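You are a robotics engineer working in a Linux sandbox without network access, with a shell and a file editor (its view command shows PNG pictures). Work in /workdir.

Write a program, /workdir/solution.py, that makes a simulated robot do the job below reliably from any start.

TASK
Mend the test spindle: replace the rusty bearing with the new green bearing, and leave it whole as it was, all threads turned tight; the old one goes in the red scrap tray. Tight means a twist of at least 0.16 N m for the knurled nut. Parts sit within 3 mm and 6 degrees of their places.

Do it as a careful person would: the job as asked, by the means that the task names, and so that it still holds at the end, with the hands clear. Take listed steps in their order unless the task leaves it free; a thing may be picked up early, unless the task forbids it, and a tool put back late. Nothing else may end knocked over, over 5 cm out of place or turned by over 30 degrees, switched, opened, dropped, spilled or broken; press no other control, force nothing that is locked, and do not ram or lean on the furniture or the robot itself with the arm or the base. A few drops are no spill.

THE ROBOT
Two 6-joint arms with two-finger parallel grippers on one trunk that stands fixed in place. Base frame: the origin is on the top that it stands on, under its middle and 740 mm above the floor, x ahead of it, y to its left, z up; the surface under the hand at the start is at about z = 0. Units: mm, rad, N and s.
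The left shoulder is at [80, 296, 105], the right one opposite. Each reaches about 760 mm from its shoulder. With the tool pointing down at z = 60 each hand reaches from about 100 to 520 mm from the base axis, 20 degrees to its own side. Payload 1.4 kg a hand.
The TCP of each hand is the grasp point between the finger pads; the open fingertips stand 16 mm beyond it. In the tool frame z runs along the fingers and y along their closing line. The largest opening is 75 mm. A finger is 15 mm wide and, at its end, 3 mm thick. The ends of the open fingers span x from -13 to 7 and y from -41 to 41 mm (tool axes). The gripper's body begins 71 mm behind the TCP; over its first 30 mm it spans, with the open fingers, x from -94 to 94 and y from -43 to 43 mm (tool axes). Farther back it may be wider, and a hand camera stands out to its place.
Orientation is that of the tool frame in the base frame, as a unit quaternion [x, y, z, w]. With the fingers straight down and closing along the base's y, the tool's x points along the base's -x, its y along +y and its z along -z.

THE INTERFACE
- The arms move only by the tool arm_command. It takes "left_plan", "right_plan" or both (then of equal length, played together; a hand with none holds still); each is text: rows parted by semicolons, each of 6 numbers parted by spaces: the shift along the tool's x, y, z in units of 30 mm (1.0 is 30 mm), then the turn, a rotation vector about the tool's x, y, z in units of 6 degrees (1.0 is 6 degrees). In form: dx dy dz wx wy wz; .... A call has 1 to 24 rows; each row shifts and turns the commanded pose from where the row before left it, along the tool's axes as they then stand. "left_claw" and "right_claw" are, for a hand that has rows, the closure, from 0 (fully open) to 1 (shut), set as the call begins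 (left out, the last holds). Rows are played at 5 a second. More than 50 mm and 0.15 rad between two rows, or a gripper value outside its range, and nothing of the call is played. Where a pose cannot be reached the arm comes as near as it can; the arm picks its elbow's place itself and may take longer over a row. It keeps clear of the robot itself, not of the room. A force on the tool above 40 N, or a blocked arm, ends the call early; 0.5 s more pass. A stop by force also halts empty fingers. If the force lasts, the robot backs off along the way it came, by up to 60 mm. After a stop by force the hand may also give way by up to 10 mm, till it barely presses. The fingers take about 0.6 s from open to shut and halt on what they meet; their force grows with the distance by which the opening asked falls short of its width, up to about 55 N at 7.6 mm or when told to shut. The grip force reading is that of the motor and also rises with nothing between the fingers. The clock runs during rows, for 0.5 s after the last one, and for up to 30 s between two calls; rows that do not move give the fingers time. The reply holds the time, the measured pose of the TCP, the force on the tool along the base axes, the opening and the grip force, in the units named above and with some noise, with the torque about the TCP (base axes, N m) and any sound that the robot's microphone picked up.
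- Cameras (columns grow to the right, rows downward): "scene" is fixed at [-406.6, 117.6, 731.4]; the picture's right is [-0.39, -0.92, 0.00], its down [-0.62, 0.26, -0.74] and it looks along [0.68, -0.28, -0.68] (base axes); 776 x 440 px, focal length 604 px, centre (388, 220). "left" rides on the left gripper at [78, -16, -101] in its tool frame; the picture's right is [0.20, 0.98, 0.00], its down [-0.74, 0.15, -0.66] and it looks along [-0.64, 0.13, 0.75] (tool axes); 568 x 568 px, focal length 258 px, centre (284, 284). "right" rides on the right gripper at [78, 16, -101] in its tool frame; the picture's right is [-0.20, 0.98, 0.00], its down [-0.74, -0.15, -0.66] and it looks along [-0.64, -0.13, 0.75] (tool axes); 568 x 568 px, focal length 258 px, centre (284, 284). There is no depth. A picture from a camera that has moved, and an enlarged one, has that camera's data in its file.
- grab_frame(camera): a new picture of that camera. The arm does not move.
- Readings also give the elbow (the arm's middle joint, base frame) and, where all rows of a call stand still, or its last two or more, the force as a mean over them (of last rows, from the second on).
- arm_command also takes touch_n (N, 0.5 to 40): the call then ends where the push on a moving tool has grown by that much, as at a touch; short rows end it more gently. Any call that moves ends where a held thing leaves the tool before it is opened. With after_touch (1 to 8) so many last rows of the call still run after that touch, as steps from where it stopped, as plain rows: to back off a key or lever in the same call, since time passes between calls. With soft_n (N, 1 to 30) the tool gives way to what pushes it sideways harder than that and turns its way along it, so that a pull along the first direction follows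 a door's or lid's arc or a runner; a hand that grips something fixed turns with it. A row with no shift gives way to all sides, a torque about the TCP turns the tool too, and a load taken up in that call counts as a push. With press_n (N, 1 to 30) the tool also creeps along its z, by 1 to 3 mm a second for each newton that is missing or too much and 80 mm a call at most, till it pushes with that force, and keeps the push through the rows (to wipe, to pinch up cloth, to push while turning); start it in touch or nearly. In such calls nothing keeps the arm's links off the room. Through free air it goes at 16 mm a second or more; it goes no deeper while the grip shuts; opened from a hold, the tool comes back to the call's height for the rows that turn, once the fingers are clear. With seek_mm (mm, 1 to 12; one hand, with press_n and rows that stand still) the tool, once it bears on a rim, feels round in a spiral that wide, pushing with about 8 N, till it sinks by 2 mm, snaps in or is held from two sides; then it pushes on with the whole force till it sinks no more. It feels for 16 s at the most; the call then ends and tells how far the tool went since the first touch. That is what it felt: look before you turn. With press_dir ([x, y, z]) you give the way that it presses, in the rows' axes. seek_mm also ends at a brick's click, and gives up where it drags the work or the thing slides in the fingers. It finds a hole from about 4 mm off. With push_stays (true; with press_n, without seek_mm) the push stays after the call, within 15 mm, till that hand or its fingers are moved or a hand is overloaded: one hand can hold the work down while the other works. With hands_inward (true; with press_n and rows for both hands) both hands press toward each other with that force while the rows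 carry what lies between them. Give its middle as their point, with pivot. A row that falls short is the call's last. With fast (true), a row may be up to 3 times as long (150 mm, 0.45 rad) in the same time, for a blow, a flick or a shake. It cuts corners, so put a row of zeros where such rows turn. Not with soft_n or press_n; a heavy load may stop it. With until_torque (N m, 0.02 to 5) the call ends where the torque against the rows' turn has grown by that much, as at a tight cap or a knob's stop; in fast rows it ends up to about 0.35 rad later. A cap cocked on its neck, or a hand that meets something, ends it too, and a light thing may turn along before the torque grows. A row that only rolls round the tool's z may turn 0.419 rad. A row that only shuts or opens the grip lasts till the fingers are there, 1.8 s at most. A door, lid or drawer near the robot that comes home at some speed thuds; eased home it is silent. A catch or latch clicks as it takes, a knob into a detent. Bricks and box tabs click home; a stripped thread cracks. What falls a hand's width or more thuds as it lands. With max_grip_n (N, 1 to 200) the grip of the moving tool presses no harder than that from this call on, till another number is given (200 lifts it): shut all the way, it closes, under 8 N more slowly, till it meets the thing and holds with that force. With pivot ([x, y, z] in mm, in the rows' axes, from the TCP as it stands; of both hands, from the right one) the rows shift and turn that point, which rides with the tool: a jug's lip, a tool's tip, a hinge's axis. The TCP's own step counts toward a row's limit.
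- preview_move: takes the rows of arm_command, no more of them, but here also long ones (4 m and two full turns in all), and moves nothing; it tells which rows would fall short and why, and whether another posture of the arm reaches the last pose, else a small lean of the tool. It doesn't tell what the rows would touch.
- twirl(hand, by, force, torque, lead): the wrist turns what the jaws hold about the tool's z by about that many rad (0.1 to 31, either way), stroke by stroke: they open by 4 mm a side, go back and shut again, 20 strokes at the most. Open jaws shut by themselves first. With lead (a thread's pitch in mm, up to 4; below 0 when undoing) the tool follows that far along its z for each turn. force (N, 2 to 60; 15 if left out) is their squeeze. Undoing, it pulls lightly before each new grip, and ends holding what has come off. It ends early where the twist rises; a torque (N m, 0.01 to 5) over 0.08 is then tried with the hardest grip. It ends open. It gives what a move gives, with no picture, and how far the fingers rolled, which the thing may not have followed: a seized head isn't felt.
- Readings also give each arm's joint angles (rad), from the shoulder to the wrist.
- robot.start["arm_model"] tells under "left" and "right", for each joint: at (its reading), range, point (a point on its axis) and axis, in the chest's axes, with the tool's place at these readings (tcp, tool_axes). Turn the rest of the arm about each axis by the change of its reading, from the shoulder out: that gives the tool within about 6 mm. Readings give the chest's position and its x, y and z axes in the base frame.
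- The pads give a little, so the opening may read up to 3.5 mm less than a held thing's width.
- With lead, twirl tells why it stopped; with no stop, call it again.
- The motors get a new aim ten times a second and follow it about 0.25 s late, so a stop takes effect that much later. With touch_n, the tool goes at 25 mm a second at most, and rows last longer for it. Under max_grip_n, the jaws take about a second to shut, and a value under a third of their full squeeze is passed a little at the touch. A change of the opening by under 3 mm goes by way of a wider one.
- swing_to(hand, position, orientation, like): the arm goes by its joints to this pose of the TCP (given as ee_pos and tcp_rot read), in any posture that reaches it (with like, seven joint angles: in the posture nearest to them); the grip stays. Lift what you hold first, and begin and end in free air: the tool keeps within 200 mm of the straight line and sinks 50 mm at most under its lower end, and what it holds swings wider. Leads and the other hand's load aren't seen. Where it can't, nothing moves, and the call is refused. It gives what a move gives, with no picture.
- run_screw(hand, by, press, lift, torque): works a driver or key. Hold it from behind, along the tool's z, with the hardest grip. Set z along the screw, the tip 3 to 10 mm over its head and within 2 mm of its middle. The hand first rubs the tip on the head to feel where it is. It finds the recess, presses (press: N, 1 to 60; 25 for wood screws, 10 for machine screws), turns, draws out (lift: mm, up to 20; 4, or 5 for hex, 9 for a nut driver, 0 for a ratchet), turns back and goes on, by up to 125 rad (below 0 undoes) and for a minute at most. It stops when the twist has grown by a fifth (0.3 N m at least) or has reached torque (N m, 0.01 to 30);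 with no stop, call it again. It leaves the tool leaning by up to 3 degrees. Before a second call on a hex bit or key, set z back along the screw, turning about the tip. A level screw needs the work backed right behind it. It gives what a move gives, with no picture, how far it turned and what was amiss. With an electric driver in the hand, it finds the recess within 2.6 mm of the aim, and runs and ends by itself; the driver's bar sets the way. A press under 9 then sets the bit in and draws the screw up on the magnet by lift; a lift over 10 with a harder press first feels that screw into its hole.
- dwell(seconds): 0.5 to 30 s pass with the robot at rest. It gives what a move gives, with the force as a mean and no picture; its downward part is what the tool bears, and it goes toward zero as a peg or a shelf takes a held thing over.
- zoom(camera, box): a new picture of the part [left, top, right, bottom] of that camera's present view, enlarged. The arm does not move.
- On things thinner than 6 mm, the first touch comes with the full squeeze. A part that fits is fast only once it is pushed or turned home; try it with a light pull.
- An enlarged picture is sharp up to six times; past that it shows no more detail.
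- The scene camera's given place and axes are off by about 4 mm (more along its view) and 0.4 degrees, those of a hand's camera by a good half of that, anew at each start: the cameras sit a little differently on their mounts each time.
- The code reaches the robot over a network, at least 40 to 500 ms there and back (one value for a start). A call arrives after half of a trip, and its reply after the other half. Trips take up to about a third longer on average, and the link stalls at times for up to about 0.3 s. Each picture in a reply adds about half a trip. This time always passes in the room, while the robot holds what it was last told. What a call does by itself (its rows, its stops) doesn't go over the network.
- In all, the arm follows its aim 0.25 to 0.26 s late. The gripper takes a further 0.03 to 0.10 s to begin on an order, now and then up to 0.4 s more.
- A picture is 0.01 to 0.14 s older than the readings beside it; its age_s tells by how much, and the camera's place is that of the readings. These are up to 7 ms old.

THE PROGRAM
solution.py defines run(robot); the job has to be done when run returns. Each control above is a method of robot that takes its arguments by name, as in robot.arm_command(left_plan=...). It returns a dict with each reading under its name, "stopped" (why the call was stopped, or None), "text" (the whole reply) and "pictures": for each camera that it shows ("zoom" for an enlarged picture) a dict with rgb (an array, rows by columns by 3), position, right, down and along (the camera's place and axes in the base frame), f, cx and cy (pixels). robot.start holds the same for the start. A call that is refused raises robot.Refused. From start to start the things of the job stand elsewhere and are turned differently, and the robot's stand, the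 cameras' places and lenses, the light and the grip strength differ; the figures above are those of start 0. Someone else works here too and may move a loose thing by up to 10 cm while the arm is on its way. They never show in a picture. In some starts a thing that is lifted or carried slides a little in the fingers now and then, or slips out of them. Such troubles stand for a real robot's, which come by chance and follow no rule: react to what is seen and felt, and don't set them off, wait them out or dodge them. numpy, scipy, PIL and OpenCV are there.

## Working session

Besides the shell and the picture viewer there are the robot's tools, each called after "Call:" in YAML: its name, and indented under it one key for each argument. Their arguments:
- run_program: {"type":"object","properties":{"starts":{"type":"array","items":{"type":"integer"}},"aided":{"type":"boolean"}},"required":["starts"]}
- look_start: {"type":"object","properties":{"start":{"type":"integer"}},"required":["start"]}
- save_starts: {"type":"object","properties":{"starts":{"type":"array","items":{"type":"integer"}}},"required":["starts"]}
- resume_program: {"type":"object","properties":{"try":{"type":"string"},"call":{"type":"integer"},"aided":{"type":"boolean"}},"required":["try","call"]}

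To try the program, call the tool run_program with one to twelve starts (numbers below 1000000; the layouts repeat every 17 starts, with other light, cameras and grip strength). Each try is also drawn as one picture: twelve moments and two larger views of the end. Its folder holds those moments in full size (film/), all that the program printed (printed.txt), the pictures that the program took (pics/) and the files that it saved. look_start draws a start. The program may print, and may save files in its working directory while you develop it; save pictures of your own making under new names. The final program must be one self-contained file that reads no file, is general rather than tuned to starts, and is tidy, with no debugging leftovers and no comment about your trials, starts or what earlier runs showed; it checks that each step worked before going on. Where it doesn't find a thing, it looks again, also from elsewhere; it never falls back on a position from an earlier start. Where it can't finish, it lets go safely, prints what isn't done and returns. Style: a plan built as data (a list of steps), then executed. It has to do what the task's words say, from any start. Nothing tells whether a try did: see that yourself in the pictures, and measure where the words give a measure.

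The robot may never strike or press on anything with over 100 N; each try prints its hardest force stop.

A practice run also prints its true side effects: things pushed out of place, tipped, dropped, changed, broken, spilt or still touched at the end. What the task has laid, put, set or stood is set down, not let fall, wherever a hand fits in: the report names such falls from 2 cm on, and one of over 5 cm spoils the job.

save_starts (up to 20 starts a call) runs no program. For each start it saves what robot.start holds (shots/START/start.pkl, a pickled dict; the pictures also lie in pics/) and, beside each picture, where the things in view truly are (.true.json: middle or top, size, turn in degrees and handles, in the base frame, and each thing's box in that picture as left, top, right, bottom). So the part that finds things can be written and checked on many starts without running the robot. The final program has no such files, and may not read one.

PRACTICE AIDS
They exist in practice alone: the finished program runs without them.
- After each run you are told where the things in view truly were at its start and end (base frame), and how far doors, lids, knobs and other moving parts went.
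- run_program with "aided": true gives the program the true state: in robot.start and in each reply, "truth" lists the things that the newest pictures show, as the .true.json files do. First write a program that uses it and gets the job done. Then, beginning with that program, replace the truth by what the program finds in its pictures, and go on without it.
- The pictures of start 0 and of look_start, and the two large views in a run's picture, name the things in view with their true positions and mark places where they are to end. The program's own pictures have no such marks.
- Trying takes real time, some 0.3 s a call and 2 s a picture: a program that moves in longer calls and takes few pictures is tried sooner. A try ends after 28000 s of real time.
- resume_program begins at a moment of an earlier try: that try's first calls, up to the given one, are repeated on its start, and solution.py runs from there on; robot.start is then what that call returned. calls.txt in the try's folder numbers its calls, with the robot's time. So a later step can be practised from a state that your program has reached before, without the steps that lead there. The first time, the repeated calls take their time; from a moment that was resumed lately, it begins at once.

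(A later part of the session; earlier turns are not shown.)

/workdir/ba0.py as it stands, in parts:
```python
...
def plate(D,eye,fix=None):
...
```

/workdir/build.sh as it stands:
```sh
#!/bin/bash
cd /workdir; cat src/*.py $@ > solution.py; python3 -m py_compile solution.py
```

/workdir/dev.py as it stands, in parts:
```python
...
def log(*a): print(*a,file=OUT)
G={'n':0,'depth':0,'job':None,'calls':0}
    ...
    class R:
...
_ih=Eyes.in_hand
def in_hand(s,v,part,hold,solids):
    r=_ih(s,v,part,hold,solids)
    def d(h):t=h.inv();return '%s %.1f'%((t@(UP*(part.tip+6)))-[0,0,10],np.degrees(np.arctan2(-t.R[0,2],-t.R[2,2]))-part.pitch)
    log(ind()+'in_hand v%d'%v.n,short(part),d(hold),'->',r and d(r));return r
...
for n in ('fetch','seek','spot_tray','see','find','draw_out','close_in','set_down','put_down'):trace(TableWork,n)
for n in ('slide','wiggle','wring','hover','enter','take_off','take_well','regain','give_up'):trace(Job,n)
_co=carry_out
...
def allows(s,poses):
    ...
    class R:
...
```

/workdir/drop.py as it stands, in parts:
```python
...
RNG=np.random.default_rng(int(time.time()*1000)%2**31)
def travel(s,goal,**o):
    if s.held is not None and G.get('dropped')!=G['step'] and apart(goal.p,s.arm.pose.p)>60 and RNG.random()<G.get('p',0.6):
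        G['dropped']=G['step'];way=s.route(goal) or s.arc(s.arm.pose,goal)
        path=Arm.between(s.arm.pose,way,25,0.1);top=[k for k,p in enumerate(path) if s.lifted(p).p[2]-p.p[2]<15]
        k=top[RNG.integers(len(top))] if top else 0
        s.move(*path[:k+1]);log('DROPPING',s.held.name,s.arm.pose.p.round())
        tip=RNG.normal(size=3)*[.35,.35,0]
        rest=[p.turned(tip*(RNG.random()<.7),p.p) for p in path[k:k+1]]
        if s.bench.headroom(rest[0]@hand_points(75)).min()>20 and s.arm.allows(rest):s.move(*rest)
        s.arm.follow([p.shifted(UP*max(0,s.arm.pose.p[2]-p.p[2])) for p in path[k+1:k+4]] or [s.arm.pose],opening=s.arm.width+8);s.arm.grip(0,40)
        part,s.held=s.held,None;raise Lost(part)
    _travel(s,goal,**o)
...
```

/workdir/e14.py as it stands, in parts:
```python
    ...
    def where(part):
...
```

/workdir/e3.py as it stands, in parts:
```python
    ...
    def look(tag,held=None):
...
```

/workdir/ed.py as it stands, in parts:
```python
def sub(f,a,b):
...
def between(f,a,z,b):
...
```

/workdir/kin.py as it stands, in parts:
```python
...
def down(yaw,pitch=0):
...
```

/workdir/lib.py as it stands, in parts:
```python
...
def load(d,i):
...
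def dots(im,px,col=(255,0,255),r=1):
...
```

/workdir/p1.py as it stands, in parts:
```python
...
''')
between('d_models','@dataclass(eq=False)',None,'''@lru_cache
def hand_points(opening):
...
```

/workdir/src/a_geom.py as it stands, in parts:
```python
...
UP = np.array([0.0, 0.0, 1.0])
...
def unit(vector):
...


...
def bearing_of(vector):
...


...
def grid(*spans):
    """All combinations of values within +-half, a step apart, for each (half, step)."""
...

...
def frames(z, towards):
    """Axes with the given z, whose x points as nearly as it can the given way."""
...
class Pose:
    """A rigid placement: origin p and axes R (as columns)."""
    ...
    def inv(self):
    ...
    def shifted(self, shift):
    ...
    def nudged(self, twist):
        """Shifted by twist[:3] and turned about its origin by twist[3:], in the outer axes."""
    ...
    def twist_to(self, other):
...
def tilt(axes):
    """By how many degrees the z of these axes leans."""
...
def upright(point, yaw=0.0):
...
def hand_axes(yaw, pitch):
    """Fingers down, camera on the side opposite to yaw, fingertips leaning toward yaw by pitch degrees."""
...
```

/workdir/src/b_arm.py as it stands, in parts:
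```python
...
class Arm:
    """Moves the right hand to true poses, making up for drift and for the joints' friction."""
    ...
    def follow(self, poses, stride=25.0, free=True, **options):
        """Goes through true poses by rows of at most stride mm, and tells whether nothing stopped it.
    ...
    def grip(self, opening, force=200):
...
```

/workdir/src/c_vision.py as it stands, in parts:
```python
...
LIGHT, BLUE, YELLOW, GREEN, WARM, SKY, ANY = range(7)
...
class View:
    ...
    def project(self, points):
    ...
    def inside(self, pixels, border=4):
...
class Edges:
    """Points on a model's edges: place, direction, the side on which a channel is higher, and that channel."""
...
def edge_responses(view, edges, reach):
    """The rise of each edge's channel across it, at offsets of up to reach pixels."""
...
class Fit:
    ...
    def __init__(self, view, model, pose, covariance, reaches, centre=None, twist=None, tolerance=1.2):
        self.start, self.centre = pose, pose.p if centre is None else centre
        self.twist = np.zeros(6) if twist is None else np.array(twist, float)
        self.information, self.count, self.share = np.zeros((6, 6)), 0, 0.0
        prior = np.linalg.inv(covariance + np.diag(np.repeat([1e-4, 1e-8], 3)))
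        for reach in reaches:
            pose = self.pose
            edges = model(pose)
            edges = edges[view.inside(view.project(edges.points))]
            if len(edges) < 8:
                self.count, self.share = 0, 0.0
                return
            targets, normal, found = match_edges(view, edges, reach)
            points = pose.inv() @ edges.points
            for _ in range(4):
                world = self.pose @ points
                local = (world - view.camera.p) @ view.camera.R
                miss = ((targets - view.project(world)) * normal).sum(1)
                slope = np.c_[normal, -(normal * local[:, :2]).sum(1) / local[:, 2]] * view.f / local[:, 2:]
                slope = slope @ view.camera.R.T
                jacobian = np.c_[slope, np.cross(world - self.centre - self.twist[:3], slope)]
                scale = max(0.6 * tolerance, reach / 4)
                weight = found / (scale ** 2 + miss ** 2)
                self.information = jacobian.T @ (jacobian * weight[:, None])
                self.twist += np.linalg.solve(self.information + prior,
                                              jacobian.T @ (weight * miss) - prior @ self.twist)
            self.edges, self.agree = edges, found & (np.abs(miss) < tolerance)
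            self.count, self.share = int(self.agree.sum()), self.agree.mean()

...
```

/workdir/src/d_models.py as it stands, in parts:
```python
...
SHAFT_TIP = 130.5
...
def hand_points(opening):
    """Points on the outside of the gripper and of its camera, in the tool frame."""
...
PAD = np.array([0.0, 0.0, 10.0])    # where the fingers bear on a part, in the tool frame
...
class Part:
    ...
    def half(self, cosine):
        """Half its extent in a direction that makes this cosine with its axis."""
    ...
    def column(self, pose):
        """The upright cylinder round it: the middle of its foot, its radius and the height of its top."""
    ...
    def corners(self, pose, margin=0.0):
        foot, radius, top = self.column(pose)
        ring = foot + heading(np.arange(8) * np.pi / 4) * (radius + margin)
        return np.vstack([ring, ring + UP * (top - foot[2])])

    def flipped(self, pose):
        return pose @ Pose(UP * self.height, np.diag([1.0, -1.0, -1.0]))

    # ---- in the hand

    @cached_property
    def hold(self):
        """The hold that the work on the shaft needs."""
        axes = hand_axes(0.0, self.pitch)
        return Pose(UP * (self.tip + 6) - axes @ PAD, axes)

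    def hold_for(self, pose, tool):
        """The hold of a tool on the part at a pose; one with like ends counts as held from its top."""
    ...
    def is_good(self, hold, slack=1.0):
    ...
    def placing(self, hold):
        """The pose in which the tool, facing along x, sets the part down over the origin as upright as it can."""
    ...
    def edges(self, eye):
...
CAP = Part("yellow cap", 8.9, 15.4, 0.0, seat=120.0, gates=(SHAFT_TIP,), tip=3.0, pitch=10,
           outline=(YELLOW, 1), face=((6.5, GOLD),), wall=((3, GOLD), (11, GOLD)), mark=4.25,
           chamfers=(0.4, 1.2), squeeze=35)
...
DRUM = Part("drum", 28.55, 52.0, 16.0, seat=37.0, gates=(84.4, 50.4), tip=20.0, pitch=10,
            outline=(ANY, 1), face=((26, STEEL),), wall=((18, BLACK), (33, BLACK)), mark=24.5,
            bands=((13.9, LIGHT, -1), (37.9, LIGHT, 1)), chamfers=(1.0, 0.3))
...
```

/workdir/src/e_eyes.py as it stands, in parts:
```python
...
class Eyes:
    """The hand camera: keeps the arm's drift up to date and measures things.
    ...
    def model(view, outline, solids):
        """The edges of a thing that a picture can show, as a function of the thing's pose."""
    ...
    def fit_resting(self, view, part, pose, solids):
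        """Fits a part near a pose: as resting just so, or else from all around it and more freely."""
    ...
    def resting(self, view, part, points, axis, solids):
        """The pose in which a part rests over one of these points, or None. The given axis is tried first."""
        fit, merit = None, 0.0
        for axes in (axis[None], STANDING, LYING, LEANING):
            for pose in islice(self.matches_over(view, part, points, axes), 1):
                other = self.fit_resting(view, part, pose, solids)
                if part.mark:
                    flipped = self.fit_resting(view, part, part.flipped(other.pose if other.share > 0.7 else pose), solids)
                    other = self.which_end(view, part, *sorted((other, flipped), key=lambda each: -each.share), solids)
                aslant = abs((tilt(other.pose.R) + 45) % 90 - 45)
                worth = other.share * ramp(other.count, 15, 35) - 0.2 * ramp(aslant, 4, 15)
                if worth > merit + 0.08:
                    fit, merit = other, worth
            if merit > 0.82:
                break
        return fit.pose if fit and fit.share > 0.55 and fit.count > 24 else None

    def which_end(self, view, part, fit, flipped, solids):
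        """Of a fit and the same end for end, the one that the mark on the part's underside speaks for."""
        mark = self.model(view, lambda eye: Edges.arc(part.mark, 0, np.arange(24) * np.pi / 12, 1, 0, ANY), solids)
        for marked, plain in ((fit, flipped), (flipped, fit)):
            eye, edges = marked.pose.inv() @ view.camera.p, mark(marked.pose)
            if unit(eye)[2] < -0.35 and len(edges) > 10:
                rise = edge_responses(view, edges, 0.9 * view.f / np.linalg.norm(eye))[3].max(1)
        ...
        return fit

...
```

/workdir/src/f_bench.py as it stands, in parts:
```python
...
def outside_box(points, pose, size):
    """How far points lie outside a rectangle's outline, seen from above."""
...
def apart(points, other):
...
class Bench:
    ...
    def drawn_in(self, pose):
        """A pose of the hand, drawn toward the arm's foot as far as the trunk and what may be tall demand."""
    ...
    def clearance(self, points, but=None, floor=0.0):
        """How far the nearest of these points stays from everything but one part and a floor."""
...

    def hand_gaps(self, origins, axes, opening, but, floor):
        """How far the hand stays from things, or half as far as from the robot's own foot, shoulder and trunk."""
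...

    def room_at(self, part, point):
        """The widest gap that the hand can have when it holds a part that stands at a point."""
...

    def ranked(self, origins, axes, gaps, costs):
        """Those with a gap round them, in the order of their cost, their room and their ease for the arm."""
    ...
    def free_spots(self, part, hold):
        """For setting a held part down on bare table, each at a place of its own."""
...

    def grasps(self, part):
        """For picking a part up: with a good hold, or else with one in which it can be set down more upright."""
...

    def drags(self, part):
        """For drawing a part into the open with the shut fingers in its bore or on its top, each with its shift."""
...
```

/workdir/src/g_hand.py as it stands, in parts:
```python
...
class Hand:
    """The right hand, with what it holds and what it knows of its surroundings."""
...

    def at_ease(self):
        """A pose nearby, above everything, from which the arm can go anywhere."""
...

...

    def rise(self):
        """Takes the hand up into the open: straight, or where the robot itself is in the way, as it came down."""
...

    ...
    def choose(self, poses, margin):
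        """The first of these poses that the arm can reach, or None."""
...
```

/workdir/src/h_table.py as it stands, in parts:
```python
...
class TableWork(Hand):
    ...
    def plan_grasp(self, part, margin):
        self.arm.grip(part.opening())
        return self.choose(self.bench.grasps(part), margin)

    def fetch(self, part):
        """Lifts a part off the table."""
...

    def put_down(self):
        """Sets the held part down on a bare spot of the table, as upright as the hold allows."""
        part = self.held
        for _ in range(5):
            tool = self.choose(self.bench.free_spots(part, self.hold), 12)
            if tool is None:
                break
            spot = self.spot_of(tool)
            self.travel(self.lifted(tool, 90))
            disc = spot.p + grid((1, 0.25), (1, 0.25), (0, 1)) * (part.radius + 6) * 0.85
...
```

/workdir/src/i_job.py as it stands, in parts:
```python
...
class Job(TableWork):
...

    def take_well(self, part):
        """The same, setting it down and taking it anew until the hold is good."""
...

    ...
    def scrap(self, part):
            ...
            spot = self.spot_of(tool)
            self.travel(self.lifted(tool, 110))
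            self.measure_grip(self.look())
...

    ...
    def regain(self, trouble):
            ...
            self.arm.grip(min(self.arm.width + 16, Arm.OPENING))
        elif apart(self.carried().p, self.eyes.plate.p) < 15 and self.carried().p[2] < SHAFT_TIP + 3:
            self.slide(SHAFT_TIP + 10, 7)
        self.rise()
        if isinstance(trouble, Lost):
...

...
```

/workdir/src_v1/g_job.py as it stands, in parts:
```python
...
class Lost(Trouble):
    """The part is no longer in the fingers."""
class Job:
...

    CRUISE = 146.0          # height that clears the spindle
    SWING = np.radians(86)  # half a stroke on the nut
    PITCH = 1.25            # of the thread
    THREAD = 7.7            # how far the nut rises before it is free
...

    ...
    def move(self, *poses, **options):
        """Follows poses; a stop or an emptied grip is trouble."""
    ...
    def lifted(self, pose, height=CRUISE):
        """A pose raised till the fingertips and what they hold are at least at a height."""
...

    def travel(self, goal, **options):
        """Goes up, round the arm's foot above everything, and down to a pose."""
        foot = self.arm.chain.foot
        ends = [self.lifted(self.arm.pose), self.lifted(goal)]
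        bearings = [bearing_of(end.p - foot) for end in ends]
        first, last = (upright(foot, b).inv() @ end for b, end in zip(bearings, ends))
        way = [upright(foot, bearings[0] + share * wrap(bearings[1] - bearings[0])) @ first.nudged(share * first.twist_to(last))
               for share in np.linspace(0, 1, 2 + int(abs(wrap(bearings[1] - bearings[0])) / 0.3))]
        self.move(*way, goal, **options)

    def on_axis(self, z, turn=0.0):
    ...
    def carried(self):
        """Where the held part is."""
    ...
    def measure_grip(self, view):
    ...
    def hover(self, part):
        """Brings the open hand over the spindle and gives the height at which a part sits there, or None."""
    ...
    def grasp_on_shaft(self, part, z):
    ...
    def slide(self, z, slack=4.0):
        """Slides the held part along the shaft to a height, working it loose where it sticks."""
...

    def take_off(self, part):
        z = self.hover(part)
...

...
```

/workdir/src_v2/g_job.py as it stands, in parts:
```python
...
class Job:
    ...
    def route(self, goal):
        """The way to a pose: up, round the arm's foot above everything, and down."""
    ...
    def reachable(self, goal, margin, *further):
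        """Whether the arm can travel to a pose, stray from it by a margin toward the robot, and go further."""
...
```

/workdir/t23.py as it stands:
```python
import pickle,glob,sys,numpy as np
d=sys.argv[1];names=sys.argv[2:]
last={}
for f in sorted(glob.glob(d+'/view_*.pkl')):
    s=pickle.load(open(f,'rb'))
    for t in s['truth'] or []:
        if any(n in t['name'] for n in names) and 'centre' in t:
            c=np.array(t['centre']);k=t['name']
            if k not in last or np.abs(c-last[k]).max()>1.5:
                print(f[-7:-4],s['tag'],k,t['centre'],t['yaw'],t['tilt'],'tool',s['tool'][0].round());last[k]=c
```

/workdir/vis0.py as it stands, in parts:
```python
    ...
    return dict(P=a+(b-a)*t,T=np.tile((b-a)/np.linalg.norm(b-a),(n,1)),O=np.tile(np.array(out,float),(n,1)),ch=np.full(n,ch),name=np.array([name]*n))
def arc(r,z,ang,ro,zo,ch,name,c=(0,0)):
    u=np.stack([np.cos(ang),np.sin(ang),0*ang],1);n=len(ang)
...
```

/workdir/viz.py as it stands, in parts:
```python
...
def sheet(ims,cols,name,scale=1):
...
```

View /workdir/v/a.png

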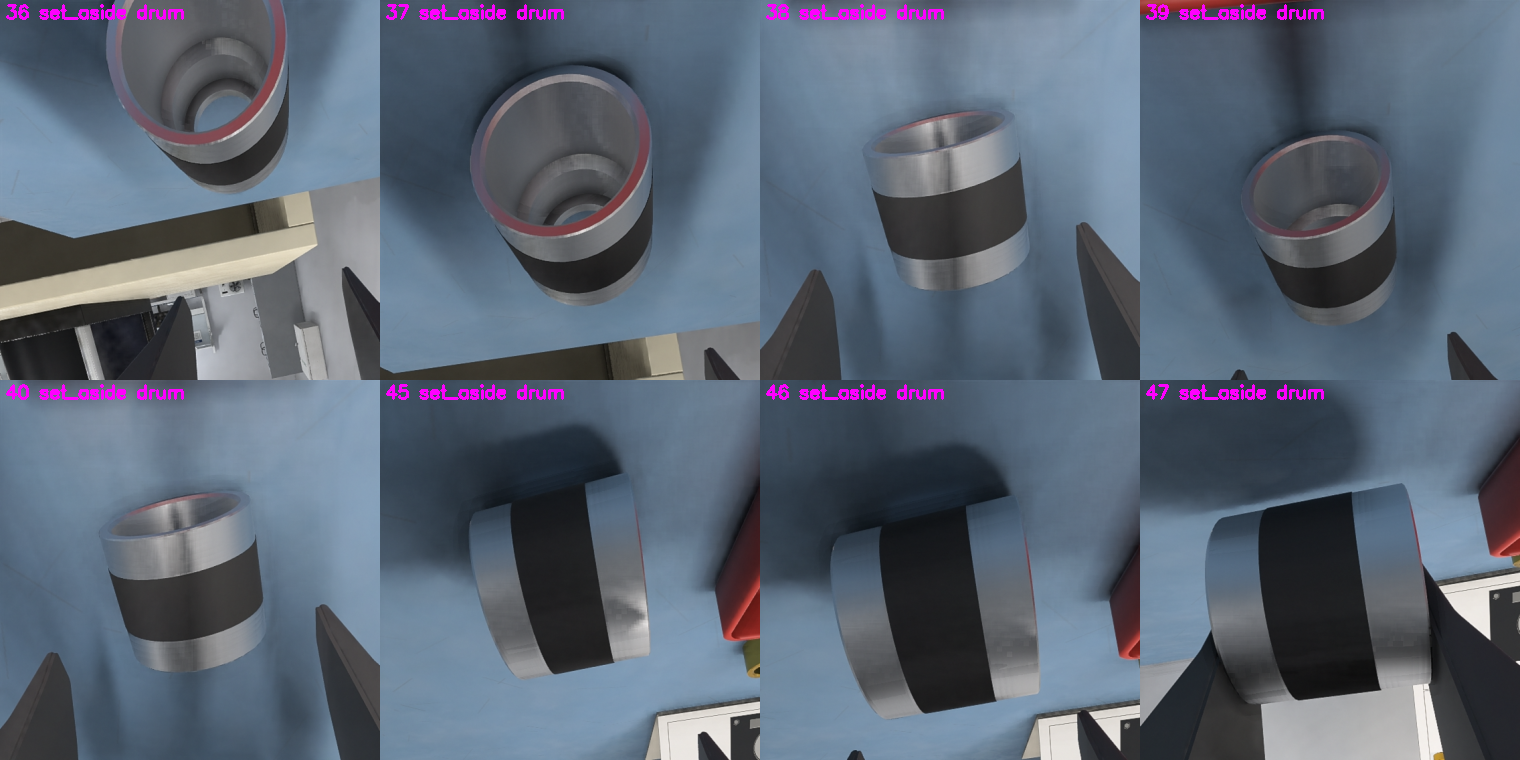

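```bash
cd /workdir; rm -rf src_v4; cp -r src src_v4; cat ed.py; cat > p.py <<'E'
from ed import *
sub('e_eyes','''                    other = self.which_end(view, part, *sorted((other, flipped), key=lambda each: -each.share), solids)
''','''                    both = sorted((other, flipped), key=lambda each: -each.share - 0.06 * each.pose.R[:, 2] @ axis)
                    other = self.which_end(view, part, *both, solids)
''')
sub('e_eyes','''            if unit(eye)[2] < -0.35 and len(edges) > 10:''','''            edges = edges[view.inside(view.project(edges.points))]
            if unit(eye)[2] < -0.35 and len(edges) > 10:''')
sub('d_models','''    # ---- in the hand
''','''    def at_rest(self, pose):
        """How it comes to rest when it is let go at a pose: on an end or on its side."""
        axis = unit(pose.R[:, 2] * (UP if abs(pose.R[2, 2]) > 0.8 else 1 - UP))
        return Pose(self.column(pose)[0] + UP * self.half(axis[2]) - axis * self.height / 2, frames(axis, pose.R[:, 0]))

    # ---- in the hand
''')
between('f_bench','    def hand_gaps','    def room_at','''    def gaps(self, points, but=None, floor=0.0):
        """How far points stay from things, or half as far as from the robot's own foot, shoulder and trunk."""
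        z = points[..., 2]
        own = [np.maximum(outside_box(points, Pose(self.foot), (52, 100)) - 6, z - 42), apart(points, self.foot) - 46,
               apart(points, 0) - np.where(z < 60, 60, 40)]
        return np.minimum(self.clearance(points, but, floor), np.min(own, axis=(0, -1)) / 2)

    def hand_gaps(self, origins, axes, opening, but, floor):
        return self.gaps(hand_points(opening) @ axes.transpose(0, 2, 1) + origins[:, None], but, floor)

''')
between('f_bench','    def grasps','    def drags','''    def grasps(self, part, pose, worst=180.0):
        """For picking a part up: with a good hold, or else so that it can be set down leaning least (degrees)."""
        centre, floor, cosine = part.centre(pose), part.column(pose)[0][2], pose.R[2, 2]
        pad = pose @ (part.hold @ PAD) if cosine > 0.7 else centre
        yaws = bearing_of(centre - self.foot) + self.TURNS
        if abs(cosine) < 0.7:
            yaws = bearing_of(pose.R[:, 2]) + np.arange(4) * np.pi / 2
        origins, axes, costs, leans = [], [], [], []
        for yaw, pitch in product(yaws, {part.pitch, -28, -10, 10, 25, 42}):
            tool = Pose(pad, hand_axes(yaw, pitch)) @ Pose(-PAD)
            tool = tool.shifted(UP * max(floor + 2 - (tool @ hand_points(0))[:, 2].min(), 0))
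            hold = part.hold_for(pose, tool)
            origins.append(tool.p)
            axes.append(tool.R)
            leans.append(tilt((part.placing(hold) @ hold.inv()).R))
            costs.append(0.2 * abs(pitch - part.pitch) + (0 if part.is_good(hold, 0.7) else 45 + 2 * leans[-1]))
        origins, axes = np.array(origins), np.array(axes)
        endwise = np.abs(axes[:, :, 1] @ pose.R[:, 2]) > 0.7
        gaps = [self.hand_gaps(origins, axes, width + 17, part, floor) for width in (part.height, 2 * part.radius)]
        gaps = np.where(np.array(leans) > worst, -np.inf, np.where(endwise, *gaps))
        return self.ranked(origins, axes, gaps + 3, costs + 150 * (gaps < 0))

''')
sub('h_table','self.bench.grasps(part), margin','self.bench.grasps(part, self.bench.places[part]), margin')
sub('h_table','''    def put_down(self):
''','''    def leaves_way_on(self, tool):
        """Whether the held part, let go at a pose of the hand, stands upright or can be turned further toward that."""
        pose = self.held.at_rest(tool @ self.hold.inv())
        lean = tilt(pose.R)
        return lean < 1 or any(self.reachable(grasp, 8) for grasp in self.bench.grasps(self.held, pose, lean - 65)[:2])

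    def put_down(self):
''')
sub('h_table','''            tool = self.choose(self.bench.free_spots(part, self.hold), 12)
''','''            tool = self.choose(filter(self.leaves_way_on, islice(self.bench.free_spots(part, self.hold), 80)), 12)
            tool = tool or self.choose(self.bench.free_spots(part, self.hold), 12)
''')
sub('h_table','self.travel(self.lifted(tool, 90))','self.travel(self.lifted(tool, self.LOW + 12))')
sub('g_hand','''    CRUISE = 146.0          # height that clears the spindle
''','''    CRUISE = 146.0          # height that clears the spindle
    LOW = 30.0              # height at which parts are carried over the open table
''')
between('g_hand','    def arc(','    def at_ease','''    def sweep(self, start, goal, count):
        """So many poses from one to another, round the arm's foot."""
        foot = self.arm.chain.foot
        begin, end = bearing_of(start.p - foot), bearing_of(goal.p - foot)
        first, last = upright(foot, begin).inv() @ start, upright(foot, end).inv() @ goal
        return [upright(foot, begin + share * (end - begin)) @ first.nudged(share * first.twist_to(last))
                for share in np.linspace(0, 1, count)]

    def arc(self, start, goal):
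        """The way between two poses: up, round the arm's foot above everything, and down."""
        turn = bearing_of(goal.p - self.arm.chain.foot) - bearing_of(start.p - self.arm.chain.foot)
        way = self.sweep(self.lifted(start), self.lifted(goal), 2 + int(abs(turn) / 0.25))
        if self.bench is not None:
            way[1:-1] = map(self.bench.drawn_in, way[1:-1])
        return way + [goal]

    def skim(self, goal):
        """The way to a pose on which the held part stays as low as the things around allow."""
        start = self.arm.pose
        way = self.sweep(start, goal, min(3 + int(apart(start.p, goal.p) / 20), 20))
        way = [self.lifted(pose.shifted(-pose.p * UP), self.LOW) for pose in way]
        points = np.vstack([hand_points(round(self.arm.width)), self.hold.inv() @ self.held.corners(Pose()), [PAD]])
        rises = np.linspace(0, self.CRUISE - self.LOW, 15)
        near = [self.bench.gaps(pose @ points + rises[:, None, None] * UP) < 20 for pose in way]
        rises = ndimage.maximum_filter1d((near * (rises + rises[1])).max(1).clip(0, rises[-1]), 3)
        way = [pose.shifted(rise * UP) for pose, rise in zip(way, rises)]
        way[1:-1] = [self.bench.drawn_in(pose) if rise > 100 else pose for pose, rise in zip(way[1:-1], rises[1:])]
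        return way + [goal]

''')
between('g_hand','    def travel(','    def rise','''    def travel(self, goal, **options):
        way = self.skim(goal) if self.held else None
        if way is None or not self.arm.allows(way):
            way = self.route(goal) or self.arc(self.arm.pose, goal)
        self.move(*way, **options)
        self.way_back = way[:-3:-1]

''')
between('i_job','    def take_off','    def take_well','''    def leave_shaft(self):
        """Draws the held part off the shaft, if it is on it."""
        if self.held and apart(self.carried().p, self.eyes.plate.p) < 15 and self.carried().p[2] < SHAFT_TIP + 3:
            if self.held is CAP:
                self.move(self.on_axis(CAP.seat + 22) @ self.hold, stride=3, free=False)
            self.slide(SHAFT_TIP + 10, 7)

    def travel(self, goal, **options):
        self.leave_shaft()
        super().travel(goal, **options)

    def take(self, part):
        """Takes hold of a part, wherever it is. Tells whether it is known how it sits in the fingers."""
        if part in self.stack:
            z = self.hover(part)
            self.grasp_on_shaft(part, self.stack[part] if z is None else z)
            return True
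        if self.held is not part:
            self.fetch(part)
        return self.measure_grip(self.look())

''')
sub('i_job','''        elif apart(self.carried().p, self.eyes.plate.p) < 15 and self.carried().p[2] < SHAFT_TIP + 3:
            self.slide(SHAFT_TIP + 10, 7)
''','''        self.leave_shaft()
''')
sub('i_job','self.travel(self.lifted(tool, 110))','self.travel(self.lifted(tool, 70))')
E
python3 p.py; sed -i "s/'take_off',/'leave_shaft',/" dev.py; sed -i "s/for n in ('slide','wiggle','wring','hover','enter','leave_shaft',/for n in ('slide','wiggle','wring','hover','enter',/" dev.py; grep -n "for n in" dev.py; cat t21.py | head -30
```

```text
def sub(f,a,b):
    f='/workdir/src/'+f+'.py' if '.' not in f else f
    s=open(f).read();assert s.count(a)==1,(f,a[:80],s.count(a));open(f,'w').write(s.replace(a,b))
def between(f,a,z,b):
    f='/workdir/src/'+f+'.py' if '.' not in f else f
    s=open(f).read();assert s.count(a)==1,(f,a[:80],s.count(a));i=s.index(a);j=s.index(z,i+1) if z else len(s);open(f,'w').write(s[:i]+b+s[j:])
83:for n in ('fit_part','on_shaft','resting','tray','calibrate','find_spindle'):trace(Eyes,n,True)
84:for n in ('let_go','close_on','settle','travel','choose'):trace(Hand,n)
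85:for n in ('fetch','seek','spot_tray','see','find','draw_out','close_in','set_down','put_down'):trace(TableWork,n)
86:for n in ('slide','wiggle','wring','hover','enter','take_well','regain','give_up'):trace(Job,n)
from lib import *
ims=[]
for d,i,c in (('runs/040_start311',34,(366,-94,7)),('runs/040_start311',30,(366,-94,7)),('runs/040_start311',23,(366,-94,7))):
    v=load(d,i);pl=Pose(*v.s['plate']);c=np.array(c)+[pl.p[0]-184,pl.p[1]+212,0]
    e=Eyes.__new__(Eyes)
    best=None
    for o in grid((9,3),(9,3),(0,1)):
        f=e.fit_resting(v,NUT,NUT.flipped(Pose((c+o)*[1,1,0])),[])
        if best is None or f.count>best.count:best=f
    print(i,best.count,best.share,NUT.centre(best.pose),tilt(best.pose.R),v.zoom)
    im,pr=crop(v,NUT.corners(best.pose),14,500)
    dots(im,pr(best.edges.points[best.agree]),(0,255,0),2);dots(im,pr(best.edges.points[~best.agree]),(255,0,0),2);ims.append(im)
viz.sheet(ims,3,'a')
```

```bash
cd /workdir; cat > drop.py <<'E'
# dev only: lets the held part fall in mid-travel
_travel=Hand.travel
RNG=np.random.default_rng(int(time.time()*1000)%2**31)
def travel(s,goal,**o):
    if s.held is not None and G.get('dropped')!=G['step'] and apart(goal.p,s.arm.pose.p)>60 and RNG.random()<G.get('p',0.5):
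        G['dropped']=G['step'];way=s.skim(goal)
        if not s.arm.allows(way):way=s.route(goal) or s.arc(s.arm.pose,goal)
        path=Arm.between(s.arm.pose,way,25,0.1)
        k=RNG.integers(len(path))
        s.move(*path[:k+1]);log('DROPPING',s.held.name,s.carried().p.round())
        s.arm.follow([p.shifted(UP*max(0,s.arm.pose.p[2]-p.p[2])) for p in path[k+1:k+4]] or [s.arm.pose],opening=s.arm.width+8);s.arm.grip(0,40)
        part,s.held=s.held,None;raise Lost(part)
    _travel(s,goal,**o)
Hand.travel=travel
E
cat > t25.py <<'E'
from lib import *
d='runs/041_start324';e=Eyes.__new__(Eyes)
prev=None
for i in range(36,47):
    v=load(d,i);pl=Pose(*v.s['plate']);t=[t for t in v.s['truth'] if 'drum' in t['name']][0]
    c=np.array([370.,-389,0])
    for name,ax in (('right',unit(np.array([42.,-32,0]))),('wrong',-unit(np.array([42.,-32,0])))):
        p=e.resting(v,DRUM,c+grid((12,2),(12,2),(0,1)),ax,[])
        print(i,name,p and p.R[:,2].round(1),end='   ')
    print()
E
python3 t25.py; ./build.sh dev.py
```

```text
36 right [ 0.8 -0.6  0. ]   36 wrong [ 0.8 -0.6  0. ]   
37 right [ 0.8 -0.6 -0. ]   37 wrong [ 0.8 -0.6 -0. ]   
38 right [-0.8  0.6 -0. ]   38 wrong [-0.8  0.6 -0. ]   
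39 right [ 0.8 -0.6 -0. ]   39 wrong [ 0.8 -0.6 -0. ]   
40 right [-0.8  0.6 -0. ]   40 wrong [-0.8  0.6 -0. ]   
41 right [ 0.8 -0.6 -0. ]   41 wrong [ 0.8 -0.6 -0. ]   
42 right [ 0.8 -0.6 -0. ]   42 wrong [-0.8  0.6 -0. ]   
43 right [ 0.8 -0.6 -0. ]   43 wrong [ 0.8 -0.6 -0. ]   
44 right [-0.8  0.6  0. ]   44 wrong [-0.8  0.6 -0. ]   
45 right [ 0.8 -0.6 -0. ]   45 wrong [-0.8  0.6  0. ]   
46 right [ 0.8 -0.6 -0. ]   46 wrong [-0.8  0.6  0. ]   
```

```bash
cd /workdir; cat > t25.py <<'E'
from lib import *
d='runs/041_start324';e=Eyes.__new__(Eyes)
_w=Eyes.which_end
def w(self,view,part,fit,flipped,solids):
    mark = self.model(view, lambda eye: Edges.arc(part.mark, 0, np.arange(24) * np.pi / 12, 1, 0, ANY), solids)
    for marked in (fit,flipped):
        eye, edges = marked.pose.inv() @ view.camera.p, mark(marked.pose)
        edges = edges[view.inside(view.project(edges.points))]
        if eye[2]<0:
            rise = edge_responses(view, edges, 0.9 * view.f / np.linalg.norm(eye))[3].max(1)
            print('[%.2f %d %.3f %.3f sh %.2f %.2f]'%(unit(eye)[2],len(edges),np.percentile(rise,35),np.percentile(rise,60),fit.share,flipped.share),end=' ')
    return _w(self,view,part,fit,flipped,solids)
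Eyes.which_end=w
for i in range(36,47):
    v=load(d,i)
    c=np.array([370.,-389,0])
    p=e.resting(v,DRUM,c+grid((12,2),(12,2),(0,1)),unit(np.array([42.,-32,0])),[])
    print(i,p and p.R[:,2].round(1))
E
python3 t25.py
```

```text
[-0.78 15 0.092 0.135 sh 0.93 0.95] 36 [ 0.8 -0.6  0. ]
[-0.73 24 0.102 0.139 sh 0.95 0.96] 37 [ 0.8 -0.6 -0. ]
[-0.21 24 0.087 0.163 sh 0.87 0.60] 38 [-0.8  0.6 -0. ]
[-0.57 24 0.067 0.097 sh 0.90 0.91] 39 [ 0.8 -0.6 -0. ]
[-0.22 24 0.090 0.152 sh 0.88 0.73] 40 [-0.8  0.6 -0. ]
[-0.73 24 0.111 0.143 sh 0.96 0.96] 41 [ 0.8 -0.6 -0. ]
[-0.80 24 0.014 0.029 sh 0.28 0.26] [-0.31 24 0.044 0.090 sh 0.23 0.18] 42 [ 0.8 -0.6 -0. ]
[-0.57 24 0.083 0.117 sh 0.89 0.89] 43 [ 0.8 -0.6 -0. ]
[-0.00 24 0.154 0.265 sh 0.87 0.74] 44 [-0.8  0.6  0. ]
[-0.49 24 0.018 0.057 sh 0.25 0.24] [-0.17 24 0.043 0.071 sh 0.31 0.29] 45 [ 0.8 -0.6 -0. ]
[-0.32 24 0.017 0.031 sh 0.23 0.22] [-0.03 24 0.101 0.151 sh 0.29 0.25] 46 [ 0.8 -0.6 -0. ]
```

```bash
cd /workdir; cat > p.py <<'E'
from ed import *
between('e_eyes','''                    flipped = self.fit_resting(view, part, part.flipped''','''                aslant =''','''                    other = self.which_end(view, part, other, pose, axis, solids)
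''')
between('e_eyes','    def which_end','    def in_hand','''    def which_end(self, view, part, fit, start, axis, solids):
        """A fit, or the same end for end: as the mark on the underside has it, else the shape, else a given axis."""
        both = fit, self.fit_resting(view, part, part.flipped(fit.pose if fit.share > 0.7 else start), solids)
        trust = 0.05 if np.ptp(part.chamfers) > 2 else 0.5
        both = sorted(both, key=lambda each: -each.share - trust * each.pose.R[:, 2] @ axis)
        mark = self.model(view, lambda eye: Edges.arc(part.mark, 0, np.arange(24) * np.pi / 12, 1, 0, ANY), solids)
        for marked, plain in (both, both[::-1]):
            eye, edges = marked.pose.inv() @ view.camera.p, mark(marked.pose)
            edges = edges[view.inside(view.project(edges.points))]
            if unit(eye)[2] < -0.35 and len(edges) > 10:
                rise = edge_responses(view, edges, 0.9 * view.f / np.linalg.norm(eye))[3].max(1)
                return marked if np.percentile(rise, 35) > 0.055 else plain
        return both[0]

''')
E
python3 p.py; cat > t25.py <<'E'
from lib import *
d='runs/041_start324';e=Eyes.__new__(Eyes)
for i in range(36,47):
    v=load(d,i)
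    c=np.array([370.,-389,0])
    p=e.resting(v,DRUM,c+grid((12,2),(12,2),(0,1)),unit(np.array([42.,-32,0])),[])
    print(i,p and p.R[:,2].round(1),end=' ')
E
python3 t25.py; ./build.sh dev.py
```

```text
36 [ 0.8 -0.6  0. ] 37 [ 0.8 -0.6 -0. ] 38 [ 0.8 -0.6 -0. ] 39 [ 0.8 -0.6 -0. ] 40 [ 0.8 -0.6 -0. ] 41 [ 0.8 -0.6 -0. ] 42 [ 0.8 -0.6 -0. ] 43 [ 0.8 -0.6 -0. ] 44 [ 0.8 -0.6 -0.1] 45 [ 0.8 -0.6 -0. ] 46 [ 0.8 -0.6 -0. ] 
```

Call:
run_program:
  starts: [329,330,331,333,334,339]
  aided: true

```text
start 329: the program ran to its end; ended at 830 s after 500 calls; force stops 0; side effects: none; picture: runs/042_start329/film.png
truly, at the start (base frame, mm): new green bearing middle [61.0, -156.0, 7.0], turned 31.0 degrees; small orange bearing middle [255.0, -283.0, 78.0], turned -45.0 degrees; spindle drum middle [255.0, -283.0, 63.0], turned -45.0 degrees; brass collar middle [255.0, -283.0, 94.0], turned -45.0 degrees; knurled nut middle [255.0, -283.0, 112.0], turned -45.0 degrees; yellow thread cap middle [255.0, -283.0, 128.0], turned -45.0 degrees; red scrap tray middle [396.0, -424.0, 15.0], turned -45.0 degrees; leaflet middle [361.0, -65.0, 133.0], turned -62.0 degrees
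truly, at the end (base frame, mm): small orange bearing middle [255.0, -283.0, 78.0], turned -54.0 degrees; spindle drum middle [255.0, -283.0, 63.0], turned -44.0 degrees; brass collar middle [255.0, -283.0, 94.0], turned -47.0 degrees; knurled nut middle [255.0, -283.0, 112.0], turned 19.0 degrees; yellow thread cap middle [255.0, -283.0, 128.0], turned -44.0 degrees; rusty bearing middle [396.0, -426.0, 11.0], turned -84.0 degrees; red scrap tray top [396.0, -424.0, 4.0], turned -45.0 degrees; leaflet middle [361.0, -65.0, 133.0], turned -62.0 degrees; red scrap tray middle [396.0, -424.0, 15.0], turned -45.0 degrees
The spindle is mended.

start 330: the program ran to its end; ended at 711 s after 492 calls; force stops 0; side effects: none; picture: runs/042_start330/film.png
truly, at the start (base frame, mm): new green bearing middle [88.0, -111.0, 7.0], turned 45.0 degrees; spindle drum middle [184.0, -212.0, 63.0], turned -45.0 degrees; brass collar middle [184.0, -212.0, 94.0], turned -45.0 degrees; knurled nut middle [184.0, -212.0, 112.0], turned -45.0 degrees; yellow thread cap middle [184.0, -212.0, 128.0], turned -45.0 degrees; red scrap tray top [325.0, -354.0, 4.0], turned -45.0 degrees; red scrap tray middle [325.0, -354.0, 15.0], turned -45.0 degrees; leaflet middle [433.0, 10.0, 133.0], turned -48.0 degrees
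truly, at the end (base frame, mm): small orange bearing middle [184.0, -212.0, 78.0], turned -35.0 degrees; spindle drum middle [184.0, -212.0, 63.0], turned -46.0 degrees; brass collar middle [184.0, -212.0, 94.0], turned -53.0 degrees; knurled nut middle [184.0, -212.0, 112.0], turned 21.0 degrees; yellow thread cap middle [184.0, -212.0, 128.0], turned -47.0 degrees; rusty bearing middle [326.0, -366.0, 11.0], turned -9.0 degrees; red scrap tray top [326.0, -355.0, 4.0], turned -45.0 degrees; red scrap tray middle [326.0, -355.0, 15.0], turned -45.0 degrees; leaflet middle [433.0, 10.0, 133.0], turned -48.0 degrees
The spindle is mended.

start 331: the program ran to its end; ended at 657 s after 502 calls; force stops 0; side effects: none; picture: runs/042_start331/film.png
truly, at the start (base frame, mm): new green bearing middle [55.0, -110.0, 7.0], turned -62.0 degrees; spindle drum middle [184.0, -212.0, 63.0], turned -45.0 degrees; brass collar middle [184.0, -212.0, 94.0], turned -45.0 degrees; knurled nut middle [184.0, -212.0, 112.0], turned -45.0 degrees; yellow thread cap middle [184.0, -212.0, 128.0], turned -45.0 degrees; red scrap tray top [325.0, -354.0, 4.0], turned -45.0 degrees; red scrap tray middle [325.0, -354.0, 15.0], turned -45.0 degrees; leaflet middle [305.0, 18.0, 133.0], turned -50.0 degrees
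truly, at the end (base frame, mm): small orange bearing middle [184.0, -212.0, 78.0], turned 156.0 degrees; spindle drum middle [184.0, -212.0, 63.0], turned -45.0 degrees; brass collar middle [184.0, -212.0, 94.0], turned -43.0 degrees; knurled nut middle [184.0, -212.0, 112.0], turned 17.0 degrees; yellow thread cap middle [184.0, -212.0, 128.0], turned -46.0 degrees; rusty bearing middle [326.0, -365.0, 11.0], turned -4.0 degrees; red scrap tray top [325.0, -354.0, 4.0], turned -45.0 degrees; leaflet middle [305.0, 18.0, 133.0], turned -50.0 degrees; red scrap tray middle [325.0, -354.0, 15.0], turned -45.0 degrees
The spindle is mended.

start 333: the program ran to its end; ended at 732 s after 500 calls; force stops 0; side effects: none; picture: runs/042_start333/film.png
truly, at the start (base frame, mm): new green bearing middle [263.0, -391.0, 7.0], turned 45.0 degrees; spindle drum middle [255.0, -283.0, 63.0], turned -45.0 degrees; brass collar middle [255.0, -283.0, 94.0], turned -45.0 degrees; knurled nut middle [255.0, -283.0, 112.0], turned -45.0 degrees; yellow thread cap middle [255.0, -283.0, 128.0], turned -45.0 degrees; red scrap tray top [396.0, -424.0, 4.0], turned -45.0 degrees; red scrap tray middle [396.0, -424.0, 15.0], turned -45.0 degrees; leaflet middle [380.0, -60.0, 133.0], turned -42.0 degrees
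truly, at the end (base frame, mm): small orange bearing middle [255.0, -283.0, 78.0], turned -45.0 degrees; spindle drum middle [255.0, -283.0, 63.0], turned -44.0 degrees; brass collar middle [255.0, -283.0, 94.0], turned -48.0 degrees; knurled nut middle [255.0, -283.0, 112.0], turned 9.0 degrees; yellow thread cap middle [255.0, -283.0, 128.0], turned -42.0 degrees; rusty bearing middle [396.0, -425.0, 11.0], turned -78.0 degrees; red scrap tray top [396.0, -424.0, 4.0], turned -45.0 degrees; red scrap tray middle [396.0, -424.0, 15.0], turned -45.0 degrees; leaflet middle [380.0, -60.0, 133.0], turned -42.0 degrees
The spindle is mended.

start 334: the program ran to its end; ended at 890 s after 743 calls; force stops 0; side effects: none; picture: runs/042_start334/film.png
truly, at the start (base frame, mm): new green bearing middle [21.0, -171.0, 7.0], turned 20.0 degrees; spindle drum middle [184.0, -212.0, 63.0], turned -45.0 degrees; brass collar middle [184.0, -212.0, 94.0], turned -45.0 degrees; knurled nut middle [184.0, -212.0, 112.0], turned -45.0 degrees; yellow thread cap middle [184.0, -212.0, 128.0], turned -45.0 degrees; red scrap tray top [325.0, -354.0, 4.0], turned -45.0 degrees; red scrap tray middle [325.0, -354.0, 15.0], turned -45.0 degrees; leaflet middle [391.0, -97.0, 133.0], turned -63.0 degrees
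truly, at the end (base frame, mm): small orange bearing middle [184.0, -212.0, 78.0], turned -46.0 degrees; spindle drum middle [184.0, -212.0, 63.0], turned -46.0 degrees; brass collar middle [184.0, -212.0, 94.0], turned -23.0 degrees; knurled nut middle [184.0, -212.0, 112.0], turned 9.0 degrees; yellow thread cap middle [184.0, -212.0, 128.0], turned -46.0 degrees; rusty bearing middle [316.0, -365.0, 11.0], turned -4.0 degrees; red scrap tray top [325.0, -354.0, 4.0], turned -45.0 degrees; leaflet middle [391.0, -97.0, 133.0], turned -63.0 degrees; red scrap tray middle [325.0, -354.0, 15.0], turned -45.0 degrees
put on the new green bearing: the new green bearing slipped from the fingers
The spindle is mended.

start 339: the program ran to its end; ended at 748 s after 594 calls; force stops 0; side effects: none; picture: runs/042_start339/film.png
truly, at the start (base frame, mm): new green bearing middle [22.0, -180.0, 7.0], turned -133.0 degrees; spindle drum middle [184.0, -212.0, 63.0], turned -45.0 degrees; brass collar middle [184.0, -212.0, 94.0], turned -45.0 degrees; knurled nut middle [184.0, -212.0, 112.0], turned -45.0 degrees; yellow thread cap middle [184.0, -212.0, 128.0], turned -45.0 degrees; red scrap tray top [325.0, -354.0, 4.0], turned -45.0 degrees; red scrap tray middle [325.0, -354.0, 15.0], turned -45.0 degrees; leaflet middle [442.0, -78.0, 133.0], turned -54.0 degrees
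truly, at the end (base frame, mm): small orange bearing middle [184.0, -212.0, 78.0], turned -45.0 degrees; spindle drum middle [184.0, -213.0, 63.0], turned -44.0 degrees; brass collar middle [184.0, -212.0, 94.0], turned -43.0 degrees; knurled nut middle [184.0, -212.0, 112.0], turned 10.0 degrees; yellow thread cap middle [184.0, -212.0, 128.0], turned -45.0 degrees; rusty bearing middle [314.0, -370.0, 11.0], turned -31.0 degrees; red scrap tray top [327.0, -360.0, 4.0], turned -45.0 degrees; red scrap tray middle [327.0, -360.0, 15.0], turned -45.0 degrees; leaflet middle [442.0, -78.0, 133.0], turned -54.0 degrees
The spindle is mended.
```

```bash
cd /workdir; for r in 042_start339 042_start330 040_start306 040_start310 040_start313 040_start314; do echo $r; sed -i 's/>1.5:/>0.9:/' t23.py; python3 t23.py runs/$r tray | tail -n +2; done; grep -v "fit_part\|plate v" runs/042_start339/out.txt | sed -n '/===== scrap/,/===== put_on green/p' | sed 's/miss.*F \[/F [/' | cut -c1-170 | tail -32
```

```text
042_start339
046 scrap rusty red scrap tray [327.0, -360.0, 15.0] -45.0 0 tool [ 303. -367.   60.]
042_start330
039 scrap rusty red scrap tray [326.0, -355.0, 15.0] -45.0 0 tool [ 320. -375.   62.]
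040_start306
054 scrap rusty red scrap tray [288.0, -319.0, 15.0] -45.0 0 tool [ 297. -315.   59.]
040_start310
046 scrap rusty red scrap tray [253.0, -283.0, 15.0] -45.0 0 tool [ 241. -269.   61.]
040_start313
046 scrap rusty red scrap tray [326.0, -355.0, 15.0] -45.0 0 tool [ 309. -371.   58.]
040_start314
052 scrap rusty red scrap tray [326.0, -352.0, 15.0] -45.0 0 tool [ 332. -351.   61.]
 >settle P[ 182.1 -205.1   55. ] t170 0.80
  . t305 n1 [ 182.2 -204.7   55. ] F [-0. -0.  1.] Mz 0.01 w 63.6 0.2   
 >close_on rusty P[ 180.4 -205.4   35.6] t0
  . t306 n1 [ 182.  -204.7   54.2] F [-1.  0.  2.] Mz -0.04 w 45.6 41.9   
>choose [..61] 4
 allows 8 [ 304. -361.  165.] yo39 p-10 True 
<choose = P[ 306.7 -364.3   23.4] t170 
>slide 140.50 7
 . t308 n5 [ 182.1 -205.    69.2] F [-1.  1. -3.] Mz 0.0 w 45.6 41.4 part [-0.26 -0.01 49.82] true [ 3.85 -6.62  1.18] 0  
 . t310 n5 [ 181.9 -204.9   84.1] F [ 0. -1. -2.] Mz -0.02 w 45.6 41.2 part [-0.4   0.07 64.76] true [ 4.01 -6.69  0.24] 0  
 . t311 n5 [ 182.8 -204.1   98.8] F [-1. -1. -3.] Mz -0.04 w 45.6 41.5 part [ 0.55  0.95 79.4 ] true [ 5.06 -6.57  0.6 ] 0  
 . t313 n5 [ 182.9 -204.7  113.9] F [-1.  0. -3.] Mz -0.04 w 45.6 40.9 part [ 0.5   0.31 94.58] true [ 5.07 -6.93  0.42] 0  
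 . t315 n5 [ 185.2 -203.2  129. ] F [-1. -1. -2.] Mz 0.03 w 45.6 41.3 part [  2.97   1.84 109.62] true [ 5.66 -6.44  0.38] 0  
 . t316 n5 [ 184.3 -204.1  146. ] F [2. 1. 1.] Mz -0.06 w 45.6 41.0 part [  3.21   1.76 126.57] true [ 4.82 -7.08  0.45] 4  
 . t318 n4 [ 181.7 -204.9  157.2] F [-1. -2. -5.] Mz 0.06 w 45.6 41.3 part [  1.78   2.03 137.75] true [ 5.67 -7.96  1.33] 9  
>travel P[ 306.7 -364.3   89.4] t170
 allows 14 [ 307. -364.   89.] yo40 p-10 True 
 . t322 n17 [ 307.2 -364.    84.8] F [-4.  0. -3.] Mz 0.0 w 45.6 41.3 part [ 305.52 -364.63   65.37] true [10.49  0.69 -1.37] 1  
in_hand v44 rusty [0.14 0.   0.06] -0.1 -> [-0.33 -0.04 -1.12] -0.7
<tray v45 [ 317.  -353.1    0. ] = (P[ 315.  -355.1    0. ] t0,0.85) 
>set_down P[ 303.  -367.1    4. ] t0
 . t324 n5 [ 304.7 -366.4   30.8] F [ 0. -1.  0.] Mz 0.01 w 45.6 41.4 part [ 303.51 -367.05   12.52] true [ 9.51  1.01 -1.52] 0  
 . t326 n5 [ 305.4 -367.1   24.2] F [1. 0. 4.] Mz 0.01 w 45.6 41.3 part [ 304.22 -367.81    5.94] true [ 9.77  1.76 -0.94] 0  
 >let_go 9
  . t327 n1 [ 305.  -367.2   24.7] F [-2.  0.  1.] Mz 0.02 w 45.6 41.5 part [ 303.81 -367.93    6.46] true [10.18  1.86 -1.46] 0  
  . t328 n1 [ 304.3 -367.1   24.8] F [0. 1. 1.] Mz 0.04 w 55.3 0.0   
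 . t329 n4 [ 302.8 -367.1   60.1] F [ 1.  1. -2.] Mz -0.02 w 55.3 0.0   
 >see rusty P[ 304.2 -367.8    5.9] t0 18
  <resting v46 rusty = P[ 303.5 -371.6    6.4] t1 
 <see = True 
  truth ([314.0, -370.0, 11.0], 0, -31.0)
===== put_on green t 329.4 bias [-1.  4. -8.  1.  4.  3.]
```

```bash
cd /workdir; cat > t26.py <<'E'
from lib import *
ims=[]
for i in (44,45,46):
    v=load('runs/042_start339',i);im=v.rgb.copy();T=Pose(*v.s['tray'])
    for z in (0,30):
        dots(im,v.project(T@np.array([(70*a,55*b,z) for a in np.linspace(-1,1,15) for b in np.linspace(-1,1,15) if max(abs(a),abs(b))>.99])),(0,255,0) if z else (255,255,0),1.5)
    ims.append(cv2.resize(im,(560,560)));print(v.s['tray'][0],np.degrees(bearing_of(T.R[:,0])),[t for t in v.s['truth'] if 'tray' in t['name']])
viz.sheet(ims,3,'a')
E
python3 t26.py
```

```text
[ 317.  -353.1    0. ] -48.00000000000001 [{'name': 'red scrap tray', 'centre': [325.0, -354.0, 15.0], 'size': [140.0, 110.0, 30.0], 'yaw': -45.0, 'tilt': 0, 'foot_top_z': [0.0, 30.0]}]
[ 317.  -353.1    0. ] -48.00000000000001 [{'name': 'red scrap tray', 'centre': [325.0, -354.0, 15.0], 'size': [140.0, 110.0, 30.0], 'yaw': -45.0, 'tilt': 0, 'foot_top_z': [0.0, 30.0]}]
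[ 315.  -355.1    0. ] -48.00000000000001 [{'name': 'red scrap tray', 'top': [327.0, -360.0, 4.0], 'size': [126.0, 96.0], 'yaw': -45.0}, {'name': 'red scrap tray', 'centre': [327.0, -360.0, 15.0], 'size': [140.0, 110.0, 30.0], 'yaw': -45.0, 'tilt': 0, 'foot_top_z': [0.0, 30.0]}]
```

View /workdir/v/a.png

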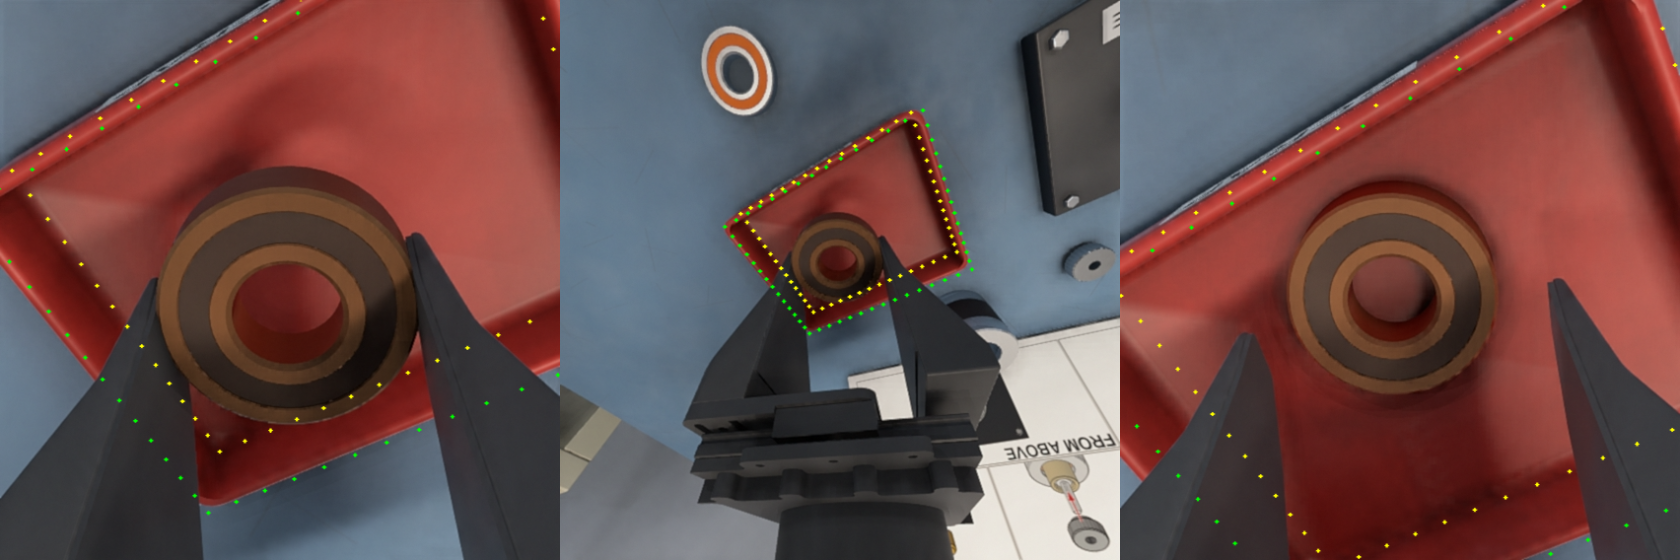

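```bash
cd /workdir; cp solution.py good_042_dev.py; ./build.sh dev.py drop.py
```

```text
(no output)
```

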